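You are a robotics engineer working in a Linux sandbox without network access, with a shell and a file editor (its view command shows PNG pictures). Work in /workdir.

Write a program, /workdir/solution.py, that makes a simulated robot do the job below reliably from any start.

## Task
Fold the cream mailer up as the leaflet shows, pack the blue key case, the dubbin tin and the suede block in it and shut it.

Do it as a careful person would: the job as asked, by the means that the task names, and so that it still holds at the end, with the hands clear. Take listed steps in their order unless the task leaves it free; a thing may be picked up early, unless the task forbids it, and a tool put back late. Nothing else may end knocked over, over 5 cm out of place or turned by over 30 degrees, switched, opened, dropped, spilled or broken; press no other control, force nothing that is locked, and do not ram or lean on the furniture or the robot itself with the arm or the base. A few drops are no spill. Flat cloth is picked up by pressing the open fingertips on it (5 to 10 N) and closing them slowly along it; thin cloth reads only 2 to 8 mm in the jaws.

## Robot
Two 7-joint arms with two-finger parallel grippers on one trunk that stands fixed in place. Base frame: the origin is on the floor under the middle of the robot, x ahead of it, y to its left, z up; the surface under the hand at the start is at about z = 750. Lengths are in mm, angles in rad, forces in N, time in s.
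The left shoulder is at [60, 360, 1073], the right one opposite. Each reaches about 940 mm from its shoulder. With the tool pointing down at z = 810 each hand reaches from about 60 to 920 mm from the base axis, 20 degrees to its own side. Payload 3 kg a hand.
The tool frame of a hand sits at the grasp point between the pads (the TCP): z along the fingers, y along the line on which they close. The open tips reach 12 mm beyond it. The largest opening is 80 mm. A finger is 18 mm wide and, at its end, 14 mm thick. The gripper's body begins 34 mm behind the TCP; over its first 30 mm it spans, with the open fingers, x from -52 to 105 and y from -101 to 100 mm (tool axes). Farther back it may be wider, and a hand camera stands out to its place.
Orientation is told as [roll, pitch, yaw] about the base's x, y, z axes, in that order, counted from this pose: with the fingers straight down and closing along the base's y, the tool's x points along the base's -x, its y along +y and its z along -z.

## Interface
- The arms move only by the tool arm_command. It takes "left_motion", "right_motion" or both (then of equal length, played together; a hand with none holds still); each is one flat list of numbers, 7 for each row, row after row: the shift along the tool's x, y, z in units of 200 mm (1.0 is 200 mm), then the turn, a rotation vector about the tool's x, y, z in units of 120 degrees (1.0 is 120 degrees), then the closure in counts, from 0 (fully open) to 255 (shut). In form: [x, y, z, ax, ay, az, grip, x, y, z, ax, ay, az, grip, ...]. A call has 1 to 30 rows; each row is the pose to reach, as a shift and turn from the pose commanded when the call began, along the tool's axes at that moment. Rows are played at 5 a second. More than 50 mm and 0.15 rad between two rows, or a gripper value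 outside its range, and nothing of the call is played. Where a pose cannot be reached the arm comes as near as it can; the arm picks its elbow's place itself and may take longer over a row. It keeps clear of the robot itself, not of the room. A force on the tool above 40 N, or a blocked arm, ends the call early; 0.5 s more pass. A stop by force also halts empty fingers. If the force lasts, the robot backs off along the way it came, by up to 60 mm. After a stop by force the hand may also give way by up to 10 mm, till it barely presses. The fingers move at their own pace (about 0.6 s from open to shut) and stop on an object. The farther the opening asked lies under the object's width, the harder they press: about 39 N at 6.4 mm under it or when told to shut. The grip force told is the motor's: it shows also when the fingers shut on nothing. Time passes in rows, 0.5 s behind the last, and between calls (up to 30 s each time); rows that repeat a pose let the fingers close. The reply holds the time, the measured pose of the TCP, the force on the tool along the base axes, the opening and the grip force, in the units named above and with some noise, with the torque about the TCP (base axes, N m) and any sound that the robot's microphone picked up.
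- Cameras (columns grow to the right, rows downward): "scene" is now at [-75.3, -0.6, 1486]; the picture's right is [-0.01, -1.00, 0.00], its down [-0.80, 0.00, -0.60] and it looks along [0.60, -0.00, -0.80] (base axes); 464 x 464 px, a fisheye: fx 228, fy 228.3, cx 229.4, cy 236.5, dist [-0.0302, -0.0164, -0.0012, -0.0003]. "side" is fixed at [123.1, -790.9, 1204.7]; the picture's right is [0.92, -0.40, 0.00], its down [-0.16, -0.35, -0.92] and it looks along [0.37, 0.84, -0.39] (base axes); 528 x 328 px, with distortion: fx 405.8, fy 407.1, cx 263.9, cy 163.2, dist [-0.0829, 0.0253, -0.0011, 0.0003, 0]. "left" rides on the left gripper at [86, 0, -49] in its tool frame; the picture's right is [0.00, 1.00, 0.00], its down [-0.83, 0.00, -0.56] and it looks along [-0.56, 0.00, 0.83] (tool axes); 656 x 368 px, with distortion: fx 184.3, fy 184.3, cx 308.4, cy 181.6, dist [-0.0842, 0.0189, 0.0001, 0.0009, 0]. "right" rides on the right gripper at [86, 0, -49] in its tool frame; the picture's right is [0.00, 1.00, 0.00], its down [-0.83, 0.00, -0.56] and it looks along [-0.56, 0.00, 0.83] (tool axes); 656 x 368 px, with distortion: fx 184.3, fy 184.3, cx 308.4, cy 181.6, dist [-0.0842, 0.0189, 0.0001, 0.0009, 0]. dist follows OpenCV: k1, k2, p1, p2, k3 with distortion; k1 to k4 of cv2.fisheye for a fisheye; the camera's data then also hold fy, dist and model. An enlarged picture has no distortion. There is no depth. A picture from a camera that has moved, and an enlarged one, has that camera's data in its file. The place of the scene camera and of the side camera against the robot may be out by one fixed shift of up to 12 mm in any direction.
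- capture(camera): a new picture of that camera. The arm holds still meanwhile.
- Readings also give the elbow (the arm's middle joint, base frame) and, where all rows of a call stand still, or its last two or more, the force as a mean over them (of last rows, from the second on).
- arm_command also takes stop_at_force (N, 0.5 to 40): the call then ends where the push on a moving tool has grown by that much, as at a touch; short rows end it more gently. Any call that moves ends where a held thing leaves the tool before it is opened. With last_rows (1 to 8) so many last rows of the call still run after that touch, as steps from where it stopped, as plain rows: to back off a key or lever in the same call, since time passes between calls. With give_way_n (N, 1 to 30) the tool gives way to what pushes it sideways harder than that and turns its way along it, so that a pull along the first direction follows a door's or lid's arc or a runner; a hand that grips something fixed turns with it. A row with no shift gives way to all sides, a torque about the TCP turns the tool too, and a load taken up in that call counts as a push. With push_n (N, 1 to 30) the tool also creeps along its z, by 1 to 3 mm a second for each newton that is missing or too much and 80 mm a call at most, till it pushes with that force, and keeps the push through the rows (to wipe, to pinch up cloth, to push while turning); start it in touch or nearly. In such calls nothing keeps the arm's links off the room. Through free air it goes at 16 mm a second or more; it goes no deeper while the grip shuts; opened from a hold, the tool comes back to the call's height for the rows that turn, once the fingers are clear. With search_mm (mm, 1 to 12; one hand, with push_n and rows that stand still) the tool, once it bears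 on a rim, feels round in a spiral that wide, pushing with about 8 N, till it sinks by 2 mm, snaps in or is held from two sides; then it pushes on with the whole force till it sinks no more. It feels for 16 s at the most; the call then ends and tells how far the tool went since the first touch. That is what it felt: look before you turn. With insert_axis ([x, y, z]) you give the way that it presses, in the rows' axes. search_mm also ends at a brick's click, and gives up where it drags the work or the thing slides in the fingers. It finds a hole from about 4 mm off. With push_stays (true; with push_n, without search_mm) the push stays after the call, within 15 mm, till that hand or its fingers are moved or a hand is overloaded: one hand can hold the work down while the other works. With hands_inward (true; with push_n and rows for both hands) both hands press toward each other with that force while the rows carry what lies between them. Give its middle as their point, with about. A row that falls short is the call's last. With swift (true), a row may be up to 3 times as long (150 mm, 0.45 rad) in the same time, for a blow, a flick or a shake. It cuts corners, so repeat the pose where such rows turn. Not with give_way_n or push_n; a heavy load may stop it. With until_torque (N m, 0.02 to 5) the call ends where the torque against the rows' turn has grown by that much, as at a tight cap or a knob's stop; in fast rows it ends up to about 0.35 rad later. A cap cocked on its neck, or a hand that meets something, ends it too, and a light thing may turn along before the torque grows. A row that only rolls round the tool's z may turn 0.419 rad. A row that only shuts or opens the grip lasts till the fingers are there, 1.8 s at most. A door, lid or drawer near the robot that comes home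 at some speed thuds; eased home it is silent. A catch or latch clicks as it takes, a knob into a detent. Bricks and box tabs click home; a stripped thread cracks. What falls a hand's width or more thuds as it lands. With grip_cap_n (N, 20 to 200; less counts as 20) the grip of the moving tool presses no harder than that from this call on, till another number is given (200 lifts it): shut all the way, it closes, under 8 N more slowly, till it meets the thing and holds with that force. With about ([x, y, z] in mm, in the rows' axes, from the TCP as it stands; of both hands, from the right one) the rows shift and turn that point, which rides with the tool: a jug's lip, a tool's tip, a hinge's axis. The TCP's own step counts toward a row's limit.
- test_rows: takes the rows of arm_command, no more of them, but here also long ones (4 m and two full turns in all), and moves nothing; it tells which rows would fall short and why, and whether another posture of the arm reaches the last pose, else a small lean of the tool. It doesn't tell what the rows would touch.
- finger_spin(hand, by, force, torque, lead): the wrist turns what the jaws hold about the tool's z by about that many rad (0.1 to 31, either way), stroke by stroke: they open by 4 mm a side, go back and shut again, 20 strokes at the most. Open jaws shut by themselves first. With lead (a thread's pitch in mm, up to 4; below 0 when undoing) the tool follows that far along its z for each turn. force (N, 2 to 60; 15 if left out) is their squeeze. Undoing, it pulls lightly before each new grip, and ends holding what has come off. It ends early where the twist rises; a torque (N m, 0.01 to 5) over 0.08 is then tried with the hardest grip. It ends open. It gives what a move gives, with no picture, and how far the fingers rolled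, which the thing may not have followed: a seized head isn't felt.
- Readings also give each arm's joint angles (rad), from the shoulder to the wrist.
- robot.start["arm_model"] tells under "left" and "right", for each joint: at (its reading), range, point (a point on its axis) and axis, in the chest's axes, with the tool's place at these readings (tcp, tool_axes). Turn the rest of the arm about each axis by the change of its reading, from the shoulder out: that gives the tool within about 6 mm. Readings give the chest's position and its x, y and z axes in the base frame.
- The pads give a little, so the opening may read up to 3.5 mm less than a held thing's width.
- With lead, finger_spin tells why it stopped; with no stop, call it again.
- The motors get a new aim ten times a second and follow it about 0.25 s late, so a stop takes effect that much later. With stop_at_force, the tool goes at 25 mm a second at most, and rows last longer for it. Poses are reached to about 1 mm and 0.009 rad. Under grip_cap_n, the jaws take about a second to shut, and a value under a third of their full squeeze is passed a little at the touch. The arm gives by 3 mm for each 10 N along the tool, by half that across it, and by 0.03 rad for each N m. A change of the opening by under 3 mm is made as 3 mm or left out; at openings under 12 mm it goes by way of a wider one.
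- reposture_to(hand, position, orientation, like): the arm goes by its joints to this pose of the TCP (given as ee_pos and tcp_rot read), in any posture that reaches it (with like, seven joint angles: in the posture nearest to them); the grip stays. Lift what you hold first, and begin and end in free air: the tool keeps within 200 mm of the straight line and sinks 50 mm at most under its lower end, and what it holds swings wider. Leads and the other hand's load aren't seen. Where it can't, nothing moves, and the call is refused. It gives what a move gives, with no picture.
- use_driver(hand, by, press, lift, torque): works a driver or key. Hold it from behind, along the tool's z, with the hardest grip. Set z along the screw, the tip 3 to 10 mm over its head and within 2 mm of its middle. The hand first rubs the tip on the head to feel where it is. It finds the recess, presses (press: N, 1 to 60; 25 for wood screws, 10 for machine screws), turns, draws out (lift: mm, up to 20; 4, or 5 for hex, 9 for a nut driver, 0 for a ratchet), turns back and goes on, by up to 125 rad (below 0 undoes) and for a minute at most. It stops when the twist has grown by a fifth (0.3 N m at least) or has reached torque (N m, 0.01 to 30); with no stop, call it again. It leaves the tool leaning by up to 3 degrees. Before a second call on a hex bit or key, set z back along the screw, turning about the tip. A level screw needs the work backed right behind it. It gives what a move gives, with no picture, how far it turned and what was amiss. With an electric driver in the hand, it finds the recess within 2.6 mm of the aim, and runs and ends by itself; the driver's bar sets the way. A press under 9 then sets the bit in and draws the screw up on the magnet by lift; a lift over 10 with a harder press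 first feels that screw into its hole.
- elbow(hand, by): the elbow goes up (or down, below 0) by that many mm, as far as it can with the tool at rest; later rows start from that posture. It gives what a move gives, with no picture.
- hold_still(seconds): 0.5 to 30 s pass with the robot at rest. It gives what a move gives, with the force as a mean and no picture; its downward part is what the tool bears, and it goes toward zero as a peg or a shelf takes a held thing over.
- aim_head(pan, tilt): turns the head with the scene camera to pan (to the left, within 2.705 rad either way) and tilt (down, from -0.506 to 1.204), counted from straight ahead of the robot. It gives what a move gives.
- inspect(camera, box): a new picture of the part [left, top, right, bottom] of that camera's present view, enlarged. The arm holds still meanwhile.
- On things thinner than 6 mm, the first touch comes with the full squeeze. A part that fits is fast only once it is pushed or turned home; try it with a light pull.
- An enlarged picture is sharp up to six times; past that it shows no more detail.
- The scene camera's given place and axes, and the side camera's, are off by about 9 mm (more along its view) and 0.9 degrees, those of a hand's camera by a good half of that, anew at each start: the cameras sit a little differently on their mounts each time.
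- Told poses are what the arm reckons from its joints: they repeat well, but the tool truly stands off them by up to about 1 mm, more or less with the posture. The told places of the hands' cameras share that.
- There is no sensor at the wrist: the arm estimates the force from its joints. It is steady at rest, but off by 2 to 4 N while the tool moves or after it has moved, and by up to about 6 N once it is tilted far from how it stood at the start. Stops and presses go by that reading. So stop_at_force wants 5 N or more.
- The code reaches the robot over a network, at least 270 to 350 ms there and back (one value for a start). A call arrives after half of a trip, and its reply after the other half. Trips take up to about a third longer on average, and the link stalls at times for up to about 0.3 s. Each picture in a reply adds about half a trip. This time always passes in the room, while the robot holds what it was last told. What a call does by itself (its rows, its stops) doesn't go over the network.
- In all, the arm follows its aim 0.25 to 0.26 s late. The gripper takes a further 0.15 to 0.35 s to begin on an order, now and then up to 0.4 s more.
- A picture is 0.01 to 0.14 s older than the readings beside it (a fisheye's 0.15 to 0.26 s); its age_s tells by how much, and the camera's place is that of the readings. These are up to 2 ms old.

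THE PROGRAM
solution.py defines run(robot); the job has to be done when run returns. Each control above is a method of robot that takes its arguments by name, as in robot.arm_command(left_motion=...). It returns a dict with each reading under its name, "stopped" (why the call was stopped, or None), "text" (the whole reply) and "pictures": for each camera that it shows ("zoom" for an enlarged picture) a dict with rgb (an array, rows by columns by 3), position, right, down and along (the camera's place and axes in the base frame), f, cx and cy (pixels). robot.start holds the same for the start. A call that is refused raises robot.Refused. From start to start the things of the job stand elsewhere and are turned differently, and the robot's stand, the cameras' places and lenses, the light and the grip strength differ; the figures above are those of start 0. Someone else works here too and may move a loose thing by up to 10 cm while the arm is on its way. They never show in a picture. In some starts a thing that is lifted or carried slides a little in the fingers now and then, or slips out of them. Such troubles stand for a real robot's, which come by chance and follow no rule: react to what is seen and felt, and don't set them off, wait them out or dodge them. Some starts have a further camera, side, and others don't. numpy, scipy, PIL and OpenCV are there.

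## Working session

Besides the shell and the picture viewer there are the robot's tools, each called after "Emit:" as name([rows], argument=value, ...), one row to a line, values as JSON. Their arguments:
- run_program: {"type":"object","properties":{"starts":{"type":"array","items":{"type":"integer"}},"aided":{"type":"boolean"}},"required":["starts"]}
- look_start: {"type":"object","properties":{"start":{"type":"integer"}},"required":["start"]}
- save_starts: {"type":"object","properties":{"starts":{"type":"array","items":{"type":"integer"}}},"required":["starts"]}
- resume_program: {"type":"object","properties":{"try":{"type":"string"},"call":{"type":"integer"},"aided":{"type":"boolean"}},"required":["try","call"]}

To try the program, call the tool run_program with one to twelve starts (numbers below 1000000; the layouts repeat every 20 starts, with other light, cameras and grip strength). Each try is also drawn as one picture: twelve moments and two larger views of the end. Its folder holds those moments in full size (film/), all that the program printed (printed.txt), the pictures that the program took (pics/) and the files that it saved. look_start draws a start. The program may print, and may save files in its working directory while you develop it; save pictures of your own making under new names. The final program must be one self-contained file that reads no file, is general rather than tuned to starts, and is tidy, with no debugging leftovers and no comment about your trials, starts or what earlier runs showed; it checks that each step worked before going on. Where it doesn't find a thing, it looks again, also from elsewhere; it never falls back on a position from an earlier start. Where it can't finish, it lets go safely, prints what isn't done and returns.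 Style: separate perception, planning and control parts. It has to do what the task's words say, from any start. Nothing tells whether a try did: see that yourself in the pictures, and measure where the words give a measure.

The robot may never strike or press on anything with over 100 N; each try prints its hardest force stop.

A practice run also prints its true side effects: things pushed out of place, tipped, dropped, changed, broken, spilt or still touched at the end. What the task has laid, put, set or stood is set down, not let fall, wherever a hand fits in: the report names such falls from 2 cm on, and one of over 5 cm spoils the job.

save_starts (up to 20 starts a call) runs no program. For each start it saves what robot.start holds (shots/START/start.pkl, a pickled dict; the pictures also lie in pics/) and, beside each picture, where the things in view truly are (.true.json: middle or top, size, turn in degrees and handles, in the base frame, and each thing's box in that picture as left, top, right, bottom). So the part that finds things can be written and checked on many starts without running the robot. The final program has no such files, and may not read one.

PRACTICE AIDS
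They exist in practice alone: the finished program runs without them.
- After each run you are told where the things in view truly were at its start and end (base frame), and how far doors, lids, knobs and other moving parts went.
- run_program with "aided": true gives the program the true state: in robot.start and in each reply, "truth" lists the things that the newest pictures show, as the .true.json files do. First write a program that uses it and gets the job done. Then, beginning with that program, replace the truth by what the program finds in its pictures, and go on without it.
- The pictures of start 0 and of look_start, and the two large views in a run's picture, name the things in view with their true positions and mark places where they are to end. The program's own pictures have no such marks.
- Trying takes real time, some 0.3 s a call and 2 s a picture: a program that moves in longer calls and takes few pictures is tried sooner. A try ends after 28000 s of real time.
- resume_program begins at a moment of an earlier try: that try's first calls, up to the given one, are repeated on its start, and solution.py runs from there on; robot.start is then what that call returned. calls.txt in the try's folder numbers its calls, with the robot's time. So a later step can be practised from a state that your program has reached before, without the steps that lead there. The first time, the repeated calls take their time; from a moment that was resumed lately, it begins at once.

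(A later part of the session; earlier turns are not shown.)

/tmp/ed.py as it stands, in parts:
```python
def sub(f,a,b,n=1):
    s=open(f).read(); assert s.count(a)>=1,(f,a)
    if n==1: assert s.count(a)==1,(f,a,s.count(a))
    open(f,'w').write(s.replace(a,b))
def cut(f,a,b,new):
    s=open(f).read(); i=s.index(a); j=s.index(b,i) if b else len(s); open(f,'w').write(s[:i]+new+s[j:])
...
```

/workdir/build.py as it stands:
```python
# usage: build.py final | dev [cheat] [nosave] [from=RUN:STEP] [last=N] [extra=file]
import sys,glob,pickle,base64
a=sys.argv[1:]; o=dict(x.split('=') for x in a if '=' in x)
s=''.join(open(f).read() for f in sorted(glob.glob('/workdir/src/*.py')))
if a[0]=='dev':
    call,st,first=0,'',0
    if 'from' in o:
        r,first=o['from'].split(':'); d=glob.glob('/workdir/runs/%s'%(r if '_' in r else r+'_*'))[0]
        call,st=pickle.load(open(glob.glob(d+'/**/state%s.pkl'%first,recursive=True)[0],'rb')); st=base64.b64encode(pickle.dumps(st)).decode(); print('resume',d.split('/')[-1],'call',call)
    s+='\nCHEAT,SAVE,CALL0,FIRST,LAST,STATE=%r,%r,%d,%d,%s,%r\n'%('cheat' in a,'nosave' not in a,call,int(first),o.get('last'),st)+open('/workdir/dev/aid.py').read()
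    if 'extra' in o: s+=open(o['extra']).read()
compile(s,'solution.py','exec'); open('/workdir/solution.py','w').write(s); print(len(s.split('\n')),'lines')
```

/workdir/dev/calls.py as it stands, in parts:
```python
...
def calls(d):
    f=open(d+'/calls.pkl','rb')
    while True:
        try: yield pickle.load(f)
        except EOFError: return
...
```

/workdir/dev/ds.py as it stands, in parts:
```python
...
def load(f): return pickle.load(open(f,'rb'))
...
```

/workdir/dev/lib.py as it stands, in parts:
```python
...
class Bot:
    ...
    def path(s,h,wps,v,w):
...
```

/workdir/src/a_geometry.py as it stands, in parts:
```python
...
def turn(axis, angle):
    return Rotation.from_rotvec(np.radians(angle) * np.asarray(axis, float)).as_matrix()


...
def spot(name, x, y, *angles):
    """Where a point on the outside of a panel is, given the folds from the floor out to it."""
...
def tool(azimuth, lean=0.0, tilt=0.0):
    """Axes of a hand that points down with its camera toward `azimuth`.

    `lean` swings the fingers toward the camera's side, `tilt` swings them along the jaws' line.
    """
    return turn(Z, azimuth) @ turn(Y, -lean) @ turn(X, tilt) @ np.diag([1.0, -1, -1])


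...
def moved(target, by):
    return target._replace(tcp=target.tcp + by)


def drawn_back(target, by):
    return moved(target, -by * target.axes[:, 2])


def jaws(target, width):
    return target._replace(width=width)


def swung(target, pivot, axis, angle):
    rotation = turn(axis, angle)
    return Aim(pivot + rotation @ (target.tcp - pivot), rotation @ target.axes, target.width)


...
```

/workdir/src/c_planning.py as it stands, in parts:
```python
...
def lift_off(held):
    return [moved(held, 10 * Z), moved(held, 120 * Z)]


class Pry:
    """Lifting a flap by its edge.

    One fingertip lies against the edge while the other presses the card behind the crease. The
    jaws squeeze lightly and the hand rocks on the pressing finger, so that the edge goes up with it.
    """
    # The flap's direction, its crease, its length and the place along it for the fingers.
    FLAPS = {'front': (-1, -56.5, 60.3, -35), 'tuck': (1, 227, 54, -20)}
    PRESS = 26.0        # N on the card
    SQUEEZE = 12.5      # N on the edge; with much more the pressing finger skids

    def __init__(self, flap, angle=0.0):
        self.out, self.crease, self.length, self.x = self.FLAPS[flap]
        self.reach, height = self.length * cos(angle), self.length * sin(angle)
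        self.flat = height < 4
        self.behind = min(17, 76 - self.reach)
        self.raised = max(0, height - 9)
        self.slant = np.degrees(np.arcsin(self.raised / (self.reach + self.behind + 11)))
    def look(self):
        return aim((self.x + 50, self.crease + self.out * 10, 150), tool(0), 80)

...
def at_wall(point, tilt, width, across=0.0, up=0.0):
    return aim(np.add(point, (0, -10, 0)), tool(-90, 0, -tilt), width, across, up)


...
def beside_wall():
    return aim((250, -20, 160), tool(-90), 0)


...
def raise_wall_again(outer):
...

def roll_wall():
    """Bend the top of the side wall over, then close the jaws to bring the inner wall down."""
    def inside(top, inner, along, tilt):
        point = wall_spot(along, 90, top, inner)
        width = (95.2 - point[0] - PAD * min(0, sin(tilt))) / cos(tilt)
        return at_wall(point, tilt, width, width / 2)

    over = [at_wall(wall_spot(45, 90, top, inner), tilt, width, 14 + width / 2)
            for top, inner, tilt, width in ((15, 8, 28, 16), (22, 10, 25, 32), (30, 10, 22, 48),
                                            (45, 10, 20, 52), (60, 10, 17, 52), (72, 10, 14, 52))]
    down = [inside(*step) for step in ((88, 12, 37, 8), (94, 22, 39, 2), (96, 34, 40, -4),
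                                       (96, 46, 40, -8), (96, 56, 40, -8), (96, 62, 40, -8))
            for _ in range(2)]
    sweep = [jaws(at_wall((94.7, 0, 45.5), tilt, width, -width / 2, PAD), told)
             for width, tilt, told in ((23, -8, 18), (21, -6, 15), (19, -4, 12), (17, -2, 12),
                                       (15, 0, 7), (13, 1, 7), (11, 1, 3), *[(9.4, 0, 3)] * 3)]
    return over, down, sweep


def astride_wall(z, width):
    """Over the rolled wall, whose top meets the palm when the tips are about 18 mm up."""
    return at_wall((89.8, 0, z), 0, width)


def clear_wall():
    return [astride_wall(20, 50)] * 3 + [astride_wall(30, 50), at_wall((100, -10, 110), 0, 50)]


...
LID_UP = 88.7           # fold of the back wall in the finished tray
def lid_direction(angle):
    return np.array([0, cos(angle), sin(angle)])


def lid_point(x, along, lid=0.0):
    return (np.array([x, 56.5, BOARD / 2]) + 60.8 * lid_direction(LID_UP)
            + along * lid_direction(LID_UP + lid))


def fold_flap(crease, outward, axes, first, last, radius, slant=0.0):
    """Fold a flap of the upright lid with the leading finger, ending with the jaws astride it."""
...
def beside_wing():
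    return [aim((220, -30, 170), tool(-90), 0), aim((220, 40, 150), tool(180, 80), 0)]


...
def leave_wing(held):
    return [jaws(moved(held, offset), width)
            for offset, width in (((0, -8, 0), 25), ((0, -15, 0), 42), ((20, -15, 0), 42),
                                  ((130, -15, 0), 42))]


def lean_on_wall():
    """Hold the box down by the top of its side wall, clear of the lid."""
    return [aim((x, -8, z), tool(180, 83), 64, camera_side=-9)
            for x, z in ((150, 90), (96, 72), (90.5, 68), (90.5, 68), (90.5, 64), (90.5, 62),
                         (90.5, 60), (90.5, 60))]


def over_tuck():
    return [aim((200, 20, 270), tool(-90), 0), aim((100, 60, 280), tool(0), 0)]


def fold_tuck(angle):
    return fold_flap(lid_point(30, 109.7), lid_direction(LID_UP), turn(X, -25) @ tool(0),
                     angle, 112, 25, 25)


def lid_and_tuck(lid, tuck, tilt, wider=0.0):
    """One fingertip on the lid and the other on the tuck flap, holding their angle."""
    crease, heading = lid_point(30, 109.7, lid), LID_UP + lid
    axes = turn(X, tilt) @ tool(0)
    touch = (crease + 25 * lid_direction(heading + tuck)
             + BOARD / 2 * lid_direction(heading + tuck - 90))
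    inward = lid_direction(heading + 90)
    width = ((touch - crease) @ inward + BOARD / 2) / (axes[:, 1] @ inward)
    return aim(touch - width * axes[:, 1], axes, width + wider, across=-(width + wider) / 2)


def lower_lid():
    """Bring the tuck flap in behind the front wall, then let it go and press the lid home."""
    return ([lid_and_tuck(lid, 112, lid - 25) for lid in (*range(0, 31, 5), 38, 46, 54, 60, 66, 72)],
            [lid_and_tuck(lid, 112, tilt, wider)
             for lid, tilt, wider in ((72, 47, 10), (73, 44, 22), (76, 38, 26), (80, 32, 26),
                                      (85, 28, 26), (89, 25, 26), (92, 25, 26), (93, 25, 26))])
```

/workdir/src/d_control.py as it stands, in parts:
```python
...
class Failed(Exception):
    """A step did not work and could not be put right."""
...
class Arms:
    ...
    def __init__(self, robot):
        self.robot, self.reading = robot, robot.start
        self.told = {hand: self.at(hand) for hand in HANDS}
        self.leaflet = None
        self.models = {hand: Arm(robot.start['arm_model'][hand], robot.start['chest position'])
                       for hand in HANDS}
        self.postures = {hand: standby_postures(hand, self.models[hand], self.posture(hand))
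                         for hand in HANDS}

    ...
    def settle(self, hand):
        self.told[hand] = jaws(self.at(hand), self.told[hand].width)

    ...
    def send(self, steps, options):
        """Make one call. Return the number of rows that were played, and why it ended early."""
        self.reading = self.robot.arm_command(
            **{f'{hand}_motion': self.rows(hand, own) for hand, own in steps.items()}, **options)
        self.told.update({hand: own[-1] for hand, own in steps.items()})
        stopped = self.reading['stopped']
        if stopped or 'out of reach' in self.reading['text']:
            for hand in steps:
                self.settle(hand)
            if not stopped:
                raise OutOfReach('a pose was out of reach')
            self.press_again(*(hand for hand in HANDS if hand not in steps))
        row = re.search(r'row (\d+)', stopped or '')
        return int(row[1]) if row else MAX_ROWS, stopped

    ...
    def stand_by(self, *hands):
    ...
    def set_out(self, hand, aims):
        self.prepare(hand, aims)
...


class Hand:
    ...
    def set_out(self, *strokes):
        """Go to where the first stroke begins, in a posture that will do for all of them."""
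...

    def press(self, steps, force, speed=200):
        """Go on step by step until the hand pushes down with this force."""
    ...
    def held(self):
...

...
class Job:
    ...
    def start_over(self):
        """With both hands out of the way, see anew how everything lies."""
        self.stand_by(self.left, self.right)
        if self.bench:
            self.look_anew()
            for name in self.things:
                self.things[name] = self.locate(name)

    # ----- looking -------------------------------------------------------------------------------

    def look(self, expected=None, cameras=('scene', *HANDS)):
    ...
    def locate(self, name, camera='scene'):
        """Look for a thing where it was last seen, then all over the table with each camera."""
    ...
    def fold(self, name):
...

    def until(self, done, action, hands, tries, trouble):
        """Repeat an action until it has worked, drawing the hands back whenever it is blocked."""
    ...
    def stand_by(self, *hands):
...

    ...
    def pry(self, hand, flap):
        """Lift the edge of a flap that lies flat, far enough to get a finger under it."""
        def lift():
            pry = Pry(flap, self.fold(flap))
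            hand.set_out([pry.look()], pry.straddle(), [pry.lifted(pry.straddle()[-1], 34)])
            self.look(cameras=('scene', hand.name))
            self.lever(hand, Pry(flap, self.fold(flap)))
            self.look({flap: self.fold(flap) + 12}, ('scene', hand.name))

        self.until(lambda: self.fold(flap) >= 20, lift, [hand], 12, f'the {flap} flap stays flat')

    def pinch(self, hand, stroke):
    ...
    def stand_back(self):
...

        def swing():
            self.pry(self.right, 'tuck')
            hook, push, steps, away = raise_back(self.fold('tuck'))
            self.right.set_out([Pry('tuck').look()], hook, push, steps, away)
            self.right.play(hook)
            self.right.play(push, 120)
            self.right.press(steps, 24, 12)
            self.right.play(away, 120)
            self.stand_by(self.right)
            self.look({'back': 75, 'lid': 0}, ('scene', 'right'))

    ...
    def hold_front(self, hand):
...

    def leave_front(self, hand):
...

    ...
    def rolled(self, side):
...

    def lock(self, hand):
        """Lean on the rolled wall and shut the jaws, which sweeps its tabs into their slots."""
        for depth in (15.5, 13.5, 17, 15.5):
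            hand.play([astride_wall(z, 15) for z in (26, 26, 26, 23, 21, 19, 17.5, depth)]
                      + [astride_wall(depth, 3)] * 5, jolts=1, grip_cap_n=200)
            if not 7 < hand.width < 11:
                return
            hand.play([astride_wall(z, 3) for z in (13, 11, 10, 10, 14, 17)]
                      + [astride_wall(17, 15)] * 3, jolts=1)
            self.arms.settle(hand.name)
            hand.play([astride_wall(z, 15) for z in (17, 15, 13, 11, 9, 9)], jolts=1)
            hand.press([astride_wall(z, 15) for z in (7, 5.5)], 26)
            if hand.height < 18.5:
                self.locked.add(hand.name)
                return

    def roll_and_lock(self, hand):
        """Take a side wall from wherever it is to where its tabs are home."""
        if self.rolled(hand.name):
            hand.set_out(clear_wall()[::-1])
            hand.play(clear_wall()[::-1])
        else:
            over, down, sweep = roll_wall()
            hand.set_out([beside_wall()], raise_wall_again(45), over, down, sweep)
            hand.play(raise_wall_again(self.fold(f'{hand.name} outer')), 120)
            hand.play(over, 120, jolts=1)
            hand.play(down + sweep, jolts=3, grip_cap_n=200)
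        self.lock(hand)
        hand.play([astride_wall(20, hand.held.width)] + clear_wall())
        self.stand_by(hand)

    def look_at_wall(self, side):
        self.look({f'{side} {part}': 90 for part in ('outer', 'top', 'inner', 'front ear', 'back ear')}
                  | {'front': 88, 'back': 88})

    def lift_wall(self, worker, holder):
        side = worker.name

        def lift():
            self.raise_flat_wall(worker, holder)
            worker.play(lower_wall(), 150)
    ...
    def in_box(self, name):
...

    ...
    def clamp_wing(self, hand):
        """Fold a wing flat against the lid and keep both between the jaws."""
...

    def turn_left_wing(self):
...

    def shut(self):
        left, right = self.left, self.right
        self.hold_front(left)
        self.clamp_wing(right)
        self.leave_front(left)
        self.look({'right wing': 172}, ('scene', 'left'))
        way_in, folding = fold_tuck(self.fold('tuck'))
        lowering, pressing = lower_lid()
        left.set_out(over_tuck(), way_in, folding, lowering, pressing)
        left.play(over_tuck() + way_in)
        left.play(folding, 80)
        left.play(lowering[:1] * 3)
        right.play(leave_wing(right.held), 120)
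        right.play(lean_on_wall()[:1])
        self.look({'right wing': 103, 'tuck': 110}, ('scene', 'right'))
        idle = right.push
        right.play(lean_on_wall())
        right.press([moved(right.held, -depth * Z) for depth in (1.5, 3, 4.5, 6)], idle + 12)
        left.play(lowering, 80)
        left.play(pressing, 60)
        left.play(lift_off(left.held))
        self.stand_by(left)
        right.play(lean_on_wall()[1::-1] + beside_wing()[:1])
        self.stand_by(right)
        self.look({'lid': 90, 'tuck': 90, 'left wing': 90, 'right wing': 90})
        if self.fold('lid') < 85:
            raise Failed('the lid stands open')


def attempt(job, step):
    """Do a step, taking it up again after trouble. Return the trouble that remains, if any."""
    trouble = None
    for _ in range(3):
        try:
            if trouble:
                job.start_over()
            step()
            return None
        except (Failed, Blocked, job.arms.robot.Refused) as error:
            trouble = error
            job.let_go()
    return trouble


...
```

```bash
cd /workdir && for s in 41 42 43 44 45 46 47 48 49 54 59; do f=$(find runs/053_start$s -name log.txt); echo "-- $s"; grep -E " (roll_and_lock:2061|lock:2038|lock:2042)" $f | head -12 | python3 -c "
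import sys,re
for l in sys.stdin:
    t=l.split(); h=re.findall(r'([LR])\(([^)]*)\)\(([^)]*)\) (w[0-9.]+)( g\d+)?',l)
    h=[x for x in h if float(x[1].split()[2])<66 and abs(float(x[1].split()[1])+9)<8]
    if not h: continue
    h=h[-1]; s=h[0].lower()
    print(t[0],t[2][-4:],h[0],h[1],'F',h[2],h[3],h[4],*re.findall(s+r'[IOT]=\d+',l),'click' if 'click' in l else '','STOP' if '!!' in l else '')
"; done
```

```text
-- 41
#311 2061 R 88.9 -10.7 27.8 F -3 -0 2 w9.1  g22 rI=106 rO=89 rT=74  
#312 2038 R 89.2 -10.2 18.9 F 0 -2 9 w9.4  g17 rI=98 rO=89 rT=81 click 
#313 2042 R 89.4 -10.3 18.9 F 0 0 6 w15.4  rI=97 rO=89 rT=81  
#349 2061 L -89.8 -9.4 28.3 F 1 2 6 w9.1  g20 lI=109 lO=90 lT=71  
#350 2038 L -89.8 -9.4 19.6 F 0 -3 15 w9.1  g22 lI=105 lO=90 lT=74  
#351 2042 L -89.3 -9.7 19.2 F 0 1 10 w15.4  lI=98 lO=90 lT=80 click 
-- 42
#301 2061 R 88.0 -9.2 28.7 F -4 1 1 w9.2  g16 rI=108 rO=89 rT=71  
#302 2038 R 88.9 -8.7 18.3 F 1 -3 8 w9.2  g16 rI=98 rO=89 rT=81 click 
#303 2042 R 89.4 -8.7 18.3 F 0 -1 3 w15.3  rI=97 rO=89 rT=81  
#341 2061 L -89.3 -8.7 30.9 F -0 2 4 w10.1  g16 lI=108 lO=90 lT=69  
#342 2038 L -88.8 -9.1 18.5 F -1 0 4 w9.4  g16 lI=97 lO=89 lT=83 click 
#343 2042 L -89.2 -9.1 18.5 F 1 1 1 w15.3  lI=95 lO=89 lT=83  
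-- 43
#471 2061 R 87.4 -9.3 26.8 F -2 -0 1 w13.3  rI=106 rO=89 rT=68  STOP
#473 2061 R 87.8 -9.7 27.8 F -6 1 -0 w9.2  g16 rI=111 rO=90 rT=68  
#474 2038 R 88.5 -10.3 18.9 F 0 -3 10 w9.2  g24 rI=110 rO=90 rT=69  
#475 2042 R 88.8 -10.2 18.9 F -1 -1 5 w15.0  rI=108 rO=89 rT=69  
#477 2038 R 88.8 -9.1 18.8 F -0 -6 15 w9.2  g26 rI=109 rO=90 rT=71  
#478 2042 R 89.0 -9.2 18.4 F -3 -1 7 w15.0  rI=103 rO=89 rT=75  
#515 2061 L -83.3 -9.4 29.2 F 1 0 2 w26.5  g2 lI=57 lO=90 lT=99  STOP
#516 2061 L -89.5 -9.6 29.6 F -0 -1 4 w9.2  g29 lI=106 lO=89 lT=74  
#517 2038 L -89.4 -9.7 18.4 F 0 -3 7 w9.2  g26 lI=98 lO=90 lT=81 click 
#518 2042 L -89.5 -9.8 18.4 F -1 -2 4 w15.3  lI=97 lO=89 lT=81  
-- 44
#303 2061 R 87.5 -10.2 31.2 F -7 -2 9 w9.1  g19 rI=106 rO=89 rT=73  
#304 2038 R 88.1 -10.0 18.7 F -3 -3 10 w9.3  g17 rI=98 rO=89 rT=81 click 
#305 2042 R 88.6 -9.5 18.8 F -4 -1 5 w15.4  rI=97 rO=89 rT=81  
#342 2061 L -89.8 -9.7 28.3 F 2 1 5 w9.3  g16 lI=106 lO=89 lT=74  
#343 2038 L -89.6 -9.6 18.5 F -0 -4 9 w9.3  g17 lI=98 lO=89 lT=81 click 
#344 2042 L -89.9 -9.6 18.5 F -0 -4 8 w15.4  lI=97 lO=89 lT=81  
-- 45
#297 2061 R 87.9 -10.5 28.0 F -6 -1 -0 w9.2  g18 rI=112 rO=90 rT=67  
#298 2038 R 88.1 -9.8 20.4 F 1 -4 13 w9.2  g15 rI=114 rO=90 rT=65  
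#299 2042 R 88.1 -9.8 20.4 F -0 -2 8 w15.3  rI=110 rO=90 rT=65  
#301 2038 R 88.0 -9.6 20.0 F -1 -7 22 w9.2  g15 rI=110 rO=90 rT=69  
#302 2042 R 88.7 -9.6 20.1 F -2 -3 14 w15.6  rI=106 rO=89 rT=69  
#306 2038 R 91.2 -10.3 20.2 F 6 -3 11 w9.2  g15 rI=109 rO=90 rT=70  
#307 2042 R 90.6 -10.4 19.5 F 3 -1 7 w15.3  rI=104 rO=90 rT=74  
#344 2061 L -89.8 -8.7 29.5 F 3 -1 6 w10.2  g13 lI=108 lO=89 lT=69  
#345 2038 L -90.3 -8.7 19.1 F -0 -2 11 w9.2  g19 lI=98 lO=89 lT=81 click 
#346 2042 L -89.9 -9.0 19.1 F 1 -0 6 w15.3  lI=97 lO=89 lT=81  
-- 46
#318 2061 R 88.1 -10.2 29.7 F -3 3 5 w9.1  g27 rI=110 rO=90 rT=69  
#319 2038 R 89.4 -10.2 20.0 F 3 1 11 w9.1  g22 rI=108 rO=90 rT=71  
#320 2042 R 89.2 -10.0 18.7 F 0 3 5 w15.2  rI=97 rO=89 rT=81 click 
#358 2061 L -89.9 -8.7 28.5 F 3 -2 6 w9.1  g29 lI=107 lO=89 lT=73  
#359 2038 L -89.6 -8.6 19.2 F -1 -3 12 w9.1  g23 lI=97 lO=89 lT=82 click 
#360 2042 L -90.0 -8.5 19.1 F 1 -1 7 w15.2  lI=96 lO=89 lT=82  
-- 47
#363 2061 R 87.3 -9.7 29.2 F -10 0 4 w9.1  g25 rI=110 rO=90 rT=69  
#364 2038 R 89.9 -9.6 20.1 F 0 -2 13 w9.1  g28 rI=108 rO=90 rT=72  
#365 2042 R 89.6 -9.3 19.1 F -2 1 6 w15.2  rI=97 rO=89 rT=81 click 
#401 2061 L -88.7 -10.6 30.3 F 1 -1 4 w9.0  g28 lI=112 lO=90 lT=67  
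#402 2038 L -89.2 -10.8 20.0 F 1 -1 10 w9.1  g28 lI=110 lO=90 lT=69  
#403 2042 L -89.4 -10.4 19.8 F 2 0 6 w15.1  lI=108 lO=89 lT=69  
#405 2038 L -88.5 -9.3 19.5 F 1 -3 21 w9.1  g30 lI=104 lO=89 lT=76  
#406 2042 L -88.3 -9.7 18.7 F 3 -0 10 w15.1  lI=97 lO=89 lT=81 click 
-- 48
#320 2061 R 88.4 -10.2 30.0 F -1 -1 7 w9.3  g15 rI=108 rO=89 rT=71  
#321 2038 R 88.9 -9.8 19.9 F 2 -1 11 w9.3  g14 rI=108 rO=89 rT=71  
#322 2042 R 89.2 -10.1 18.9 F 1 0 4 w15.4  rI=98 rO=89 rT=80 click 
#377 2061 L -89.7 -10.0 29.0 F 5 1 5 w9.3  g18 lI=106 lO=89 lT=73  
#378 2038 L -89.0 -9.9 18.9 F 0 -2 10 w9.3  g17 lI=97 lO=89 lT=83 click 
#379 2042 L -89.5 -9.7 18.8 F 1 0 5 w15.4  lI=96 lO=89 lT=83  
-- 49
#305 2061 R 88.0 -9.1 30.2 F -3 1 8 w11.7  g15 rI=104 rO=89 rT=70  
#306 2038 R 89.5 -9.6 19.7 F 1 -5 9 w9.4  g12 rI=108 rO=89 rT=71  
#307 2042 R 89.3 -9.2 18.7 F -0 -2 5 w15.5  rI=99 rO=90 rT=80 click 
#345 2061 L -89.5 -10.6 28.8 F 2 3 4 w10.3  g14 lI=108 lO=90 lT=69  
#346 2038 L -89.3 -9.9 19.5 F 1 -2 10 w13.1  g19 lI=103 lO=89 lT=71  
#362 2061 L -77.9 -7.3 63.5 F -1 2 2 w46.1  lI=50 lO=52 lT=67  STOP
#364 2061 L -78.3 -6.3 61.4 F -2 1 6 w42.7  lI=50 lO=52 lT=67  STOP
#366 2061 L -76.6 -4.8 58.9 F -0 -3 8 w50.6  lI=43 lO=50 lT=74  STOP
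#367 2061 L -79.4 -3.4 59.1 F -4 -1 8 w38.5  g2 lI=41 lO=50 lT=76  STOP
#387 2061 L -77.4 -6.6 58.5 F 1 1 -1 w48.4  g4 lI=45 lO=47 lT=73  STOP
#389 2061 L -79.2 -5.9 58.7 F -4 1 6 w38.9  g2 lI=39 lO=49 lT=78  STOP
#391 2061 L -79.9 -5.5 58.0 F -0 0 -0 w43.9  g2 lI=41 lO=48 lT=76  STOP
-- 54
#305 2061 R 89.1 -9.5 29.2 F -4 1 5 w9.2  g16 rI=107 rO=89 rT=72  
#306 2038 R 89.2 -9.1 18.7 F -1 -0 10 w9.2  g20 rI=97 rO=89 rT=82 click 
#307 2042 R 89.6 -9.4 18.8 F -2 2 5 w15.2  rI=96 rO=89 rT=82  
#344 2061 L -88.6 -9.9 29.7 F 3 0 7 w9.8  g18 lI=108 lO=89 lT=69  
#345 2038 L -88.6 -9.1 19.7 F 1 -1 10 w9.2  g16 lI=106 lO=89 lT=74  
#346 2042 L -88.5 -9.6 18.8 F 1 -1 6 w15.2  lI=98 lO=89 lT=80 click 
-- 59
#340 2061 R 87.0 -10.2 29.9 F -9 -1 5 w9.0  g29 rI=110 rO=90 rT=69  
#341 2038 R 88.0 -10.0 19.8 F -4 -4 12 w9.0  g29 rI=109 rO=89 rT=70  
#342 2042 R 89.1 -10.3 19.2 F -2 -2 4 w15.1  rI=100 rO=89 rT=78  
#379 2061 L -90.2 -9.8 29.3 F -1 -1 7 w9.0  g36 lI=110 lO=90 lT=69  
#380 2038 L -89.7 -9.5 20.0 F -2 -1 12 w9.0  g29 lI=107 lO=90 lT=72  
#381 2042 L -89.3 -9.6 18.8 F 0 1 5 w15.1  lI=97 lO=89 lT=82 click 
```

```bash
cd /workdir && for s in 45 43; do f=$(find runs/053_start$s -name log.txt); echo "-- $s"; grep -E " (lock:20..|roll_and_lock:2063)" $f | head -16 | sed -E 's/ L\([^)]*\)\([^)]*\) w[0-9.]+//; s/ (lb|lf|B)=[0-9]+//g' | cut -c1-150; done
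```

```text
-- 45
#298 645s lock:2038 R(88.1 -9.8 20.4)(1 -4 13) w9.2 g15 | (-2 -1 1) y-0 t0 F=82 rI=114 rO=90 rT=65 rb=89 rf=89 
#299 648s lock:2042 R(88.1 -9.8 20.4)(-0 -2 8) w15.3 | (-2 -1 1) y-0 t0 F=82 rI=110 rO=90 rT=65 rb=89 rf=89 
#300 650s lock:2045 R(87.7 -9.4 19.9)(1 -7 34) w15.0 | (-1 -1 1) y1 t0 F=82 rI=106 rO=90 rT=69 rb=89 rf=89 
#301 654s lock:2038 R(88.0 -9.6 20.0)(-1 -7 22) w9.2 g15 | (-1 -1 1) y1 t0 F=82 rI=110 rO=90 rT=69 rb=89 rf=89 
#302 657s lock:2042 R(88.7 -9.6 20.1)(-2 -3 14) w15.6 | (-1 -1 1) y1 t0 F=82 rI=106 rO=89 rT=69 rb=89 rf=89 
#303 659s lock:2045 R(88.7 -8.0 20.2)(0 -1 3) w15.6 | (2 1 1) y1 t0 F=82 rI=104 rO=89 rT=68 rb=89 rf=89 !! stopped in row 6 (right hand): the force on
#305 661s lock:2045 R(88.4 -8.0 19.6)(2 -2 27) w16.0 g2 | (2 1 1) y1 t0 F=82 rI=98 rO=89 rT=73 rb=89 rf=89 
#306 665s lock:2038 R(91.2 -10.3 20.2)(6 -3 11) w9.2 g15 | (2 0 1) y1 t0 F=82 rI=109 rO=90 rT=70 rb=90 rf=90 
#307 668s lock:2042 R(90.6 -10.4 19.5)(3 -1 7) w15.3 | (2 0 1) y1 t0 F=82 rI=104 rO=90 rT=74 rb=90 rf=90 
#308 670s lock:2045 R(89.3 -9.7 18.0)(9 -10 28) w15.3 | (2 0 1) y1 t0 F=83 rI=94 rO=90 rT=85 rb=90 rf=90 heard: click, click 
#309 673s roll_and_lock:2063 R(98.6 -20.2 106.8)(0 -0 -1) w50.3 | (2 0 1) y1 t0 rI=92 rO=89 rT=86 rb=89 rf=89 
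#345 770s lock:2038 g19 | (1 0 2) y-0 t0 F=89 lI=98 lO=89 lT=81 rI=92 rO=89 rT=86 rb=89 rf=89 heard: click, click 
#346 773s lock:2042 | (1 0 1) y-0 t0 F=89 lI=97 lO=89 lT=81 rI=93 rO=89 rT=86 rb=89 rf=89 
#347 775s lock:2045 | (1 0 1) y-0 t0 F=89 lI=90 lO=90 lT=90 rI=93 rO=89 rT=86 rb=89 rf=89 
#348 778s roll_and_lock:2063 | (1 0 2) y-0 t0 F=89 lI=89 lO=89 lT=89 rI=93 rO=89 rT=86 rb=89 rf=89 
-- 43
#474 1002s lock:2038 R(88.5 -10.3 18.9)(0 -3 10) w9.2 g24 | (-1 0 1) y1 t0 F=83 rI=110 rO=90 rT=69 rb=89 rf=89 
#475 1005s lock:2042 R(88.8 -10.2 18.9)(-1 -1 5) w15.0 | (-1 0 1) y1 t0 F=83 rI=108 rO=89 rT=69 rb=89 rf=89 
#476 1007s lock:2045 R(88.1 -10.0 18.6)(3 -8 28) w15.0 | (-1 0 1) y1 t0 F=83 rI=108 rO=90 rT=69 rb=89 rf=89 
#477 1011s lock:2038 R(88.8 -9.1 18.8)(-0 -6 15) w9.2 g26 | (-1 0 1) y1 t0 F=83 rI=109 rO=90 rT=71 rb=89 rf=89 
#478 1014s lock:2042 R(89.0 -9.2 18.4)(-3 -1 7) w15.0 | (-1 0 1) y1 t0 F=83 rI=103 rO=89 rT=75 rb=89 rf=89 
#479 1016s lock:2045 R(88.7 -9.1 16.9)(-1 -7 23) w15.0 | (-1 0 1) y1 t0 F=84 rI=91 rO=89 rT=88 rb=89 rf=89 heard: click, click 
#480 1017s lock:2046 R(88.4 -9.1 16.8)(-1 -5 27) w15.0 | (-1 1 1) y1 t0 F=84 rI=91 rO=89 rT=89 rb=89 rf=90 
#481 1020s roll_and_lock:2063 R(101.8 -20.1 106.7)(-2 -0 0) w50.0 | (-1 0 1) y1 t0 rI=90 rO=89 rT=88 rb=89 rf=89 
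#517 1112s lock:2038 g26 | (2 3 2) y-0 t0 F=89 lI=98 lO=90 lT=81 rI=91 rO=89 rT=88 rb=89 rf=89 heard: click, click 
#518 1114s lock:2042 | (2 3 2) y-0 t0 F=89 lI=97 lO=89 lT=81 rI=91 rO=89 rT=88 rb=89 rf=89 
#519 1116s lock:2045 | (2 3 2) y-0 t0 F=89 lI=90 lO=90 lT=89 rI=91 rO=89 rT=88 rb=89 rf=89 
#520 1118s lock:2046 | (2 3 2) y-0 t0 F=89 lI=89 lO=90 lT=90 rI=91 rO=89 rT=88 rb=89 rf=89 
#521 1121s roll_and_lock:2063 | (2 2 2) y-0 t0 F=89 lI=88 lO=89 lT=90 rI=91 rO=89 rT=88 rb=89 rf=89 
```

```bash
cd /workdir && for f in $(find runs/05[0-3]_* -name log.txt); do grep -E "heard" $f | sed -E 's/^#[0-9]+ [0-9]+s ([a-z_]+):.*heard: ([^!]*).*/\1: \2/'; done | sort | uniq -c; for s in 41 42 43 44 45 46 47 48 49 54 59; do f=$(find runs/053_start$s -name log.txt); grep -E -B1 " roll_and_lock:2063" $f | grep -v 2063 | grep -v '^--' | grep -oE "[LR]\([-0-9. ]*1[6-9]\.[0-9]\)|[lr]T=[0-9]+" | tr '\n' ' '; echo; done; python3 - <<'E'
import pickle
f=open('/workdir/runs/053_start41/calls.pkl','rb') if __import__('os').path.exists('/workdir/runs/053_start41/calls.pkl') else None
while 1:
    c=pickle.load(f)
    if c[0]==312: print(c[5]['text'][:900]); print(list(c[5])); break
E
```

```text
     21 lock: click, click 
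R(88.2 -9.8 17.7) rT=90 L(-88.8 -8.8 17.7) lT=90 rT=90 
R(88.2 -8.7 17.3) rT=90 L(-88.0 -9.1 17.3) lT=90 rT=89 
R(88.4 -9.1 16.8) rT=89 L(-88.5 -9.4 17.1) lT=90 rT=88 
R(88.0 -9.4 17.3) rT=90 L(-88.6 -9.1 17.4) lT=90 rT=90 
R(89.3 -9.7 18.0) rT=85 L(-88.9 -8.5 17.7) lT=90 rT=86 
R(87.9 -9.7 17.5) rT=90 L(-88.3 -8.5 17.8) lT=90 rT=89 
R(88.3 -9.3 18.1) rT=89 L(-88.2 -9.0 17.7) lT=91 rT=89 
R(87.7 -9.5 17.7) rT=90 L(-88.6 -9.3 17.6) lT=90 rT=89 
R(88.4 -9.1 17.3) rT=90 L(-89.3 -9.9 19.5) lT=71 rT=90 
R(88.1 -8.5 17.8) rT=90 L(-88.5 -9.0 17.6) lT=90 rT=90 
R(87.6 -9.5 17.5) rT=89 L(-88.5 -9.7 17.8) lT=90 rT=89 
time_s: 657.0
left_ee_pos: [492.2, 101.1, 818.2]
left_tcp_rot: [-0.063, 1.524, 1.524]
left_contact_force: [1.3, 0.1, 11.0]
left_mean force: [1.34, 0.17, 10.94]
left_wrist_torque: [0.27, -0.1, -0.17]
left_grip_width: 39.5
left_finger_force: 0.1
left_joint angles: [0.188, 0.654, -0.051, 2.286, 1.728, 1.522, 0.201]
left_elbow: [313.9, 315.9, 1274.1]
right_ee_pos: [483.8, -87.8, 780.9]
right_tcp_rot: [0.004, -0.005, 0.012]
right_contact_force: [-2.1, -0.2, 9.4]
right_mean force: [-2.32, -0.43, 9.95]
right_wrist_torque: [0.08, -0.26, -0.05]
right_grip_width: 9.4
right_finger_force: 17.3
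right_joint angles: [0.709, 0.449, -0.115, 2.358, 0.152, 0.335, 0.449]
right_elbow: [225.9, -230.1, 1322.1]
right joints allow a turn about the tool's z of: [2.269, -4.887]
chest position: [-0.4, -0.1, 1072.9]
chest axes: [[1.0, 0.0, 0.0003], [0.0, 1.0, 0.0], [-0.0003, 0.0, 1.0]]
head pan, tilt: [0.002, 0.929]
['stopped', 'text', 'time_s', 'left_ee_pos', 'left_tcp_rot', 'left_contact_force', 'left_mean force', 'left_wrist_torque', 'left_grip_width', 'left_finger_force', 'left_joint angles', 'left_elbow', 'right_ee_pos', 'right_tcp_rot', 'right_contact_force', 'right_mean force', 'right_wrist_torque', 'right_grip_width', 'right_finger_force', 'right_joint angles', 'right_elbow', "right joints allow a turn about the tool's z of", 'chest position', 'chest axes', 'head pan, tilt', 'heard', 'stops so far']
```

```bash
cd /workdir && for s in 48 41; do f=$(find runs/053_start$s -name log.txt); n=$(grep -n "STEP 9" $f | cut -d: -f1); sed -n "$((n)),$((n+44))p" $f | sed -E 's/ (lb|lf|rb|rf|rI|rO|rT|lI|lO|lT)=[0-9]+(\[[-+0-9]+\])?//g' | grep -v -E "reposture|stand_by|test" | cut -c1-200; done
```

```text
== STEP 9 shut the lid (call 474)
#476 1029s hold_front:2012 L(-101.7 -57.7 123.2)(0 -0 2) w54.1 | (-1 -0 1) y-0 t0 B=90 F=90 T=20 lW=98 
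#477 1033s hold_front:2013 L(-59.6 -56.4 38.6)(1 -1 7) w2.9 g25 | (0 -0 1) y-0 t0 B=90 F=90 lW=125 
#487 1050s clamp_wing:2146 R(218.8 -29.8 170.2)(3 1 2) w0.0 g19 | (-1 -0 1) y-0 t0 B=90 F=90 lW=125 
#488 1055s clamp_wing:2148 R(123.6 91.3 123.9)(5 3 0) w0.0 g19 | (-1 -0 1) y-0 t0 B=90 F=90 lW=125 
#489 1059s clamp_wing:2149 R(57.8 58.7 124.9)(10 2 2) w5.4 g20 | (-3 2 2) y1 t0 F=90 T=20 rW=172 
#490 1063s leave_front:2016 L(-110.2 -56.4 123.9)(1 1 4) w56.0 | (-8 5 1) y-1 t0 B=89 T=20 lW=98 rW=172 
   look 2s s0.57 at (503.2 9.0 -92.6) err (0.2 0.5 0.2) B=90 F=89 T=20 lW=97 rW=172
#497 1076s shut:2172 L(-199.9 20.5 271.2)(-0 0 2) w0.0 g19 | (-1 -0 1) y-0 t0 B=89 F=90 T=20 lW=98 rW=172 
#498 1081s shut:2173 L(-29.6 77.0 206.4)(0 -2 3) w0.0 g20 | (-1 -0 1) y-0 t0 B=89 F=90 T=20 lW=98 rW=172 
#499 1084s shut:2174 L(-29.2 53.5 156.6)(0 -6 27) w36.2 g7 | (0 -1 3) y1 t2 B=89 L=3 T=116 lW=98 rW=172 
#500 1086s shut:2175 L(-29.2 48.9 159.9)(3 -0 8) w28.2 g2 | (0 -1 2) y1 t0 B=89 T=113 lW=98 rW=172 
#501 1088s shut:2176 R(191.7 39.0 124.9)(2 2 -0) w41.9 | (-1 -2 2) y-0 t0 B=89 T=114 lW=98 rW=103 
#502 1090s shut:2177 R(149.9 -7.8 99.1)(3 3 2) w64.0 | (-1 -2 2) y-0 t0 B=89 T=114 lW=98 rW=103 
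   look 2s s0.59 at (501.6 9.5 -92.8) err (0.5 0.8 0.2) B=91 F=89 L=-2[-2] T=114 lW=97 rW=103
#506 1097s shut:2180 R(89.4 -6.6 72.8)(5 3 13) w64.0 | (-0 -1 1) y-0 t0 B=89 F=90 T=114 lW=98 rW=103 
#507 1099s shut:2181 R(89.5 -6.7 72.7)(5 3 16) w64.0 | (-0 -1 1) y-0 t0 B=89 F=90 T=114 lW=98 rW=103 
#508 1102s shut:2182 L(-30.2 -37.2 83.5)(-1 -3 4) w28.2 g2 R(89.5 -6.7 72.7)(5 3 16) w63.7 | (-0 -1 1) y-0 t0 F=90 L=69 T=114 lW=98 rW=103 
#509 1104s shut:2183 L(-30.5 -39.8 82.8)(2 1 1) w63.7 g2 | (-0 -1 1) y-0 t0 F=89 L=60 T=85 lW=98 rW=103 !! stopped in row 4 (left hand): the force on the tool passed its limit at 40 N (the readings
#510 1105s press_again:1484 R(88.7 -6.9 72.5)(4 3 19) w64.0 | (-0 -1 1) y-0 t0 F=89 L=57 T=89 lW=98 rW=103 
TROUBLE Overloaded('stopped in row 4 (left hand): the force on the tool passed its limit at 40 N (the readings are from after the stop); the commanded pose is
#511 1107s back_off:1603 L(-30.3 -38.1 91.3)(-0 2 1) w80.0 R(88.6 -7.0 72.4)(4 3 19) w64.0 | (-0 -1 1) y-0 t0 F=89 L=48 T=67 lW=98 rW=103 
#512 1109s back_off:1603 L(-29.6 -85.5 212.3)(-0 -1 -1) w80.0 R(88.6 -6.8 72.4)(4 3 18) w64.0 | (-0 -1 1) y-0 t0 B=91 F=89 L=35 T=67 lW=98 rW=103 
#513 1110s back_off:1603 R(89.4 -6.8 77.5)(4 3 -0) w80.0 | (-0 -1 1) y-0 t0 B=91 F=89 L=35 T=67 lW=98 rW=103 
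#514 1112s back_off:1603 R(158.2 -6.9 155.5)(4 1 -1) w80.0 | (-0 -1 1) y-0 t0 F=89 L=35 T=67 lW=98 rW=103 
   look 7s s0.65 at (500.9 9.6 -92.6) err (0.4 -0.1 0.4) B=91 F=89 L=35 T=67 lW=98 rW=187[+84]
   blue key case by scene(2) at (513 50 -3) err (7.0 -2.1 -0.6) z 11.0 tilt 0 local (-43 3)
   dubbin tin by scene(2) at (508 -32 -3) err (3.0 -0.0 76.4) z 11.0 tilt 0 local (41 6)
TROUBLE Failed('the suede block does not show')
#552 1165s back_off:1603 L(-286.1 -34.2 394.0)(2 -1 1) w80.0 | (-0 0 1) y-0 t0 L=35 T=67 lW=98 rW=103 
#553 1167s back_off:1603 L(-303.6 -34.9 531.6)(2 -1 2) w80.0 | (-0 0 1) y-0 t0 L=35 T=67 rW=103 
== STEP 9 shut the lid (call 433)
#436 950s hold_front:2012 L(-103.1 -58.0 122.7)(1 1 2) w53.9 | (-0 -0 1) y-0 t0 B=90 F=90 T=21 lW=97 
#437 953s hold_front:2013 L(-60.1 -56.6 37.4)(0 0 2) w2.8 g25 | (-2 -1 1) y-0 t0 B=90 F=90 lW=127 
#439 958s clamp_wing:2146 R(220.0 -29.9 170.9)(1 2 2) w0.0 g19 | (-1 -0 2) y-0 t0 B=90 F=90 lW=127 
#440 964s clamp_wing:2148 R(122.2 91.1 123.7)(3 -1 4) w0.0 g19 | (-1 -0 2) y-0 t0 B=90 F=90 lW=127 
#441 969s clamp_wing:2149 R(55.4 58.3 124.6)(4 -1 1) w5.2 g25 | (-2 1 2) y1 t0 F=89 T=21 rW=172 !! stopped in row 18 (right hand): the held thing left the tool; the commanded pose is now th
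#442 972s leave_front:2016 L(-110.5 -56.8 124.2)(0 1 2) w55.6 | (-5 4 2) y-1 t0 B=89 T=21 lW=97 rW=172 
   look 1s s0.60 at (496.2 9.1 -89.0) err (-0.3 0.0 0.3) B=90 F=89 T=21 lW=97 rW=171
#449 985s shut:2172 L(-199.8 19.5 270.4)(1 -1 1) w0.0 g20 | (0 1 2) y-1 t0 B=89 F=89 T=21 lW=97 rW=172 
#450 989s shut:2173 L(-30.4 76.3 206.0)(0 -0 1) w0.0 g20 | (0 1 2) y-1 t0 B=89 F=89 T=21 lW=97 rW=172 
#451 993s shut:2174 L(-30.3 52.3 147.7)(1 -2 6) w35.3 g2 | (0 -0 2) y0 t0 B=89 T=133 lW=93 rW=172 
#452 994s shut:2175 L(-31.0 48.5 157.7)(1 0 2) w28.3 g2 | (-2 2 2) y-2 t0 B=89 T=113 lW=93 rW=172 
#453 997s shut:2176 R(189.7 39.2 124.7)(2 -0 4) w42.0 | (-2 1 1) y-3 t0 B=89 T=112 lW=93 rW=103 
#454 998s shut:2177 R(148.3 -8.6 99.0)(2 1 1) w64.0 | (-2 1 2) y-3 t0 B=89 T=112 lW=93 rW=103 
   look 2s s0.63 at (498.2 11.4 -91.2) err (-0.0 0.6 0.8) B=89 F=88 T=112 lW=97[+3] rW=103
#458 1006s shut:2180 R(88.4 -7.2 72.8)(1 1 14) w64.0 | (0 -1 1) y-1 t0 B=89 F=89 T=112 lW=93 rW=103 
#459 1009s shut:2182 L(-31.1 -38.6 83.8)(3 -0 4) w28.3 g2 R(88.4 -7.4 72.8)(2 1 14) w64.0 | (0 -0 1) y-1 t0 F=89 L=69 T=113 lW=93 rW=103 
#460 1011s shut:2183 L(-30.4 -26.8 45.5)(2 -4 7) w79.8 R(88.5 -7.4 72.8)(2 1 15) w64.0 | (0 -0 1) y-1 t0 F=89 L=91 T=88 lW=93 rW=103 
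#461 1013s shut:2184 L(-30.6 -26.5 162.5)(2 -0 1) w80.1 R(88.5 -7.3 72.8)(2 0 15) w64.0 | (0 -0 1) y-1 t0 B=90 F=89 L=91 T=88 rW=103 
#463 1021s shut:2186 R(220.7 -31.1 169.9)(-0 0 -1) w0.0 g20 | (0 -0 1) y-1 t0 B=90 F=89 L=91 T=88 rW=103 
   look 4s s0.73 at (498.4 11.2 -91.6) err (0.1 0.4 0.4) B=90 F=90 L=91 T=83 lW=71[-21] rW=72[-30]
```

```bash
cd /workdir && cat /tmp/ed.py && cat > /tmp/e54.py <<'E'
exec(open('/tmp/ed.py').read())
# --- back wall
sub(C,"""        self.until(lambda: self.fold(flap) >= 20, lift, [hand], 12, f'the {flap} flap stays flat')
""","""        self.until(lambda: self.fold(flap) >= Pry.ENOUGH[flap], lift, [hand], 12,
                   f'the {flap} flap stays flat')
""")
sub(P,"""    PRESS = 26.0        # N on the card
""","""    ENOUGH = {'front': 20, 'tuck': 23}      # the fold at which a finger gets under the flap
    PRESS = 26.0        # N on the card
""")
sub(C,"""        def swing():
            self.pry(self.right, 'tuck')
""","""        def swing():
            if self.fold('back') + self.fold('lid') > 20:
                raise Failed('the lid has bent instead of the back wall')
            self.pry(self.right, 'tuck')
""")
# --- lock and re-roll
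sub(C,"""        self.leaflet = None
""","""        self.leaflet, self.clicks = None, 0
""")
sub(C,"""        stopped = self.reading['stopped']
        if stopped or""","""        self.clicks += str(self.reading.get('heard')).count('click')
        stopped = self.reading['stopped']
        if stopped or""")
cut(C,"    def lock(self, hand):","    def look_at_wall(self, side):",'''    def lock(self, hand):
        """Lean on the rolled wall and shut the jaws, which sweeps its tabs into their slots."""
        def play(width, *heights):
            hand.play([astride_wall(z, width) for z in heights], jolts=1, grip_cap_n=200)

        for depth in (15.5, 13.5, 17) * 2:
            play(15, 26, 26, 26, 23, 21, 19, 17.5, depth)
            play(3, *[depth] * 5)
            if hand.width > 11:
                play(3, 19, 21, 23, 25, 25, 25, 23, 21, 19, depth)
            if not 7 < hand.width < 17:
                return
            play(3, 13, 11, 10, 10, 14, 17)
            play(15, 17, 17, 17)
            self.arms.settle(hand.name)
            play(15, 17, 15, 13, 11, 9, 9)
            hand.press([astride_wall(z, 15) for z in (7, 5.5)], 26)
            clicked = self.arms.clicks > 2 * len(self.locked)
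            if hand.height < (19 if clicked else 18):
                self.locked.add(hand.name)
                return

    def roll_and_lock(self, hand):
        """Take a side wall from wherever it is to where its tabs are home."""
        outer, top, inner = (self.fold(f'{hand.name} {part}') for part in ('outer', 'top', 'inner'))
        self.locked.discard(hand.name)
        if self.rolled(hand.name):
            hand.set_out(clear_wall()[::-1])
            hand.play(clear_wall()[::-1])
        else:
            over, down, sweep = roll_wall()
            upright = raise_wall_again(outer) + over if top + inner < 60 else straddle_wall(outer)
            hand.set_out([beside_wall()], upright, down, sweep)
            hand.play(upright, 120, jolts=1)
            hand.play(down + sweep, jolts=3, grip_cap_n=200)
        self.lock(hand)
        hand.play([astride_wall(20, hand.held.width)] + clear_wall())
        self.stand_by(hand)

''')
sub(P,'''def roll_wall():
''','''def straddle_wall(outer):
    """Take a side wall that has sprung back half rolled between the open jaws, and stand it up."""
    def at(fold):
        return at_wall(spot('right outer', 143, 0, fold), min(44, 96 - fold), 46, -23)

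    folds = np.linspace(np.clip(outer - 7, 35, 85), 90, 6)
    return [drawn_back(at(folds[0]), by) for by in (80, 60, 40)] + [at(fold) for fold in folds]


def roll_wall():
''')
# --- shutting
sub(C,"""            for name in self.things:
                self.things[name] = self.locate(name)

    # ----- looking""","""            for name in self.things:
                if not (self.in_box(name) and self.fold('lid') > 20):
                    self.things[name] = self.locate(name)

    # ----- looking""")
cut(C,"    def shut(self):","def attempt(job, step):",'''    def take_tuck(self):
        """Fold the tuck flap in and keep it and the lid between the left hand's jaws."""
        lid = self.fold('lid') if self.fold('lid') > 10 else 0
        way_in, folding = fold_tuck(self.fold('tuck'), lid)
        lowering = lower_lid(lid)
        self.left.set_out(over_tuck(), way_in, folding, lowering, press_lid())
        self.left.play(over_tuck() + way_in)
        self.left.play(folding, 80)
        self.left.play(lowering[:1] * 3)
        return lowering

    def hold_box(self):
        idle = self.right.push
        self.right.play(lean_on_wall())
        self.right.press([moved(self.right.held, -depth * Z) for depth in (1.5, 3, 4.5, 6)],
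                         idle + 12)

    def gather_flaps(self):
        """With the lid upright, turn the right wing and the tuck flap in."""
        self.turn_left_wing()
        self.hold_front(self.left)
        self.clamp_wing(self.right)
        self.leave_front(self.left)
        self.look({'right wing': 172}, ('scene', 'left'))
        lowering = self.take_tuck()
        self.right.play(leave_wing(self.right.held), 120)
        self.right.play(lean_on_wall()[:1])
        self.look({'right wing': 103, 'tuck': 110}, ('scene', 'right'))
        if self.fold('right wing') < 89:
            raise Failed('the right wing springs back')
        return lowering

    def shut(self):
        left, right, lid = self.left, self.right, self.fold('lid')
        if lid < 20:
            lowering = self.gather_flaps()
            self.hold_box()
        else:
            right.set_out(beside_wing(), lean_on_wall())
            right.play(beside_wing() + lean_on_wall()[:1])
            self.hold_box()
            lowering = self.take_tuck() if lid < 70 else None
        if lowering:
            left.play(lowering, 80)
            for stroke in let_tuck_go():
                left.play(stroke)
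        else:
            left.set_out(over_tuck(), [drawn_back(press_lid()[0], 70)], press_lid())
            left.play(over_tuck() + [drawn_back(press_lid()[0], 70)])
        left.play(press_lid(), 60, jolts=1)
        left.play(lift_off(left.held))
        self.stand_by(left)
        right.play(lean_on_wall()[1::-1] + beside_wing()[:1])
        self.stand_by(right)
        self.look({'lid': 90, 'tuck': 90, 'left wing': 90, 'right wing': 90})
        if self.fold('lid') < 85:
            raise Failed('the lid stands open')


''')
cut(P,"def fold_tuck(angle):","def lid_and_tuck(",'''def fold_tuck(angle, lid):
    strokes = fold_flap(lid_point(30, 109.7), lid_direction(LID_UP), turn(X, -25) @ tool(0),
                        angle, 112, 25, 25)
    return [[swung(step, lid_point(0, 0), X, lid) for step in stroke] for stroke in strokes]


''')
s=open(P).read(); s=s[:s.index("def lower_lid():")]+'''def lower_lid(first):
    """Bring the edge of the tuck flap down behind the front wall."""
    folds = [first] + [lid for lid in (*range(5, 31, 5), 38, 46, 54, 60, 66, 72) if lid > first]
    return [lid_and_tuck(lid, 112, lid - 25) for lid in folds]


def let_tuck_go():
    """Take the front finger out over the front wall in stages, each awaited."""
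    return [[lid_and_tuck(72, 112, tilt, wider)] * 3 for tilt, wider in ((47, 11), (45, 26))]


def press_lid():
    return [lid_and_tuck(lid, 112, tilt, 26)
            for lid, tilt in ((73, 44), (76, 38), (80, 32), (85, 28), (89, 25), (92, 25), (93, 25))
            for _ in range(2)]
'''
open(P,'w').write(s)
E
python3 /tmp/e54.py && python3 build.py dev from=053_start49:6 last=7 && ls runs/053_start49/*.pkl | grep -E "35[0-9]_|state"
```

```text
def sub(f,a,b,n=1):
    s=open(f).read(); assert s.count(a)>=1,(f,a)
    if n==1: assert s.count(a)==1,(f,a,s.count(a))
    open(f,'w').write(s.replace(a,b))
def cut(f,a,b,new):
    s=open(f).read(); i=s.index(a); j=s.index(b,i) if b else len(s); open(f,'w').write(s[:i]+new+s[j:])
G,V,P,C=('/workdir/src/'+n for n in('a_geometry.py','b_perception.py','c_planning.py','d_control.py'))
resume 053_start49 call 318
2397 lines
runs/053_start49/354_look.pkl
runs/053_start49/state1.pkl
runs/053_start49/state2.pkl
runs/053_start49/state3.pkl
runs/053_start49/state4.pkl
runs/053_start49/state5.pkl
runs/053_start49/state6.pkl
```

```bash
cd /workdir && python3 - <<'E'
import pickle
n,st=pickle.load(open('runs/053_start49/state6.pkl','rb'))
print(n,list(st),[k for k in st['reading'] if 'arm' in k or 'chest' in k])
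E
ls shots | head -30; grep -n "arm_model" dev/*.py build.py | cut -c1-150
```

```text
318 ['mailer', 'locked', 'bench', 'things', 'told', 'mounts', 'true', 'reading', 'wholes'] ['chest position', 'chest axes']
0
1
10
11
12
13
14
15
16
17
18
19
2
3
4
5
6
7
8
9
dev/calls.py:4:ST=pickle.load(open('/workdir/shots/17/start.pkl','rb')); A={h:Arm(ST['arm_model'][h],ST['chest position']) for h in HANDS}
dev/ik.py:4:AM=pickle.load(open('/workdir/shots/17/start.pkl','rb'))['arm_model']
dev/kin.py:4:AM=pickle.load(open('/workdir/shots/17/start.pkl','rb'))['arm_model']
dev/mock.py:7:        s.start=pickle.load(open(f'/workdir/shots/{n}/start.pkl','rb')); s.r=dict(s.start); s.r.update(stopped=None,text=''); s.rows=0; 
```

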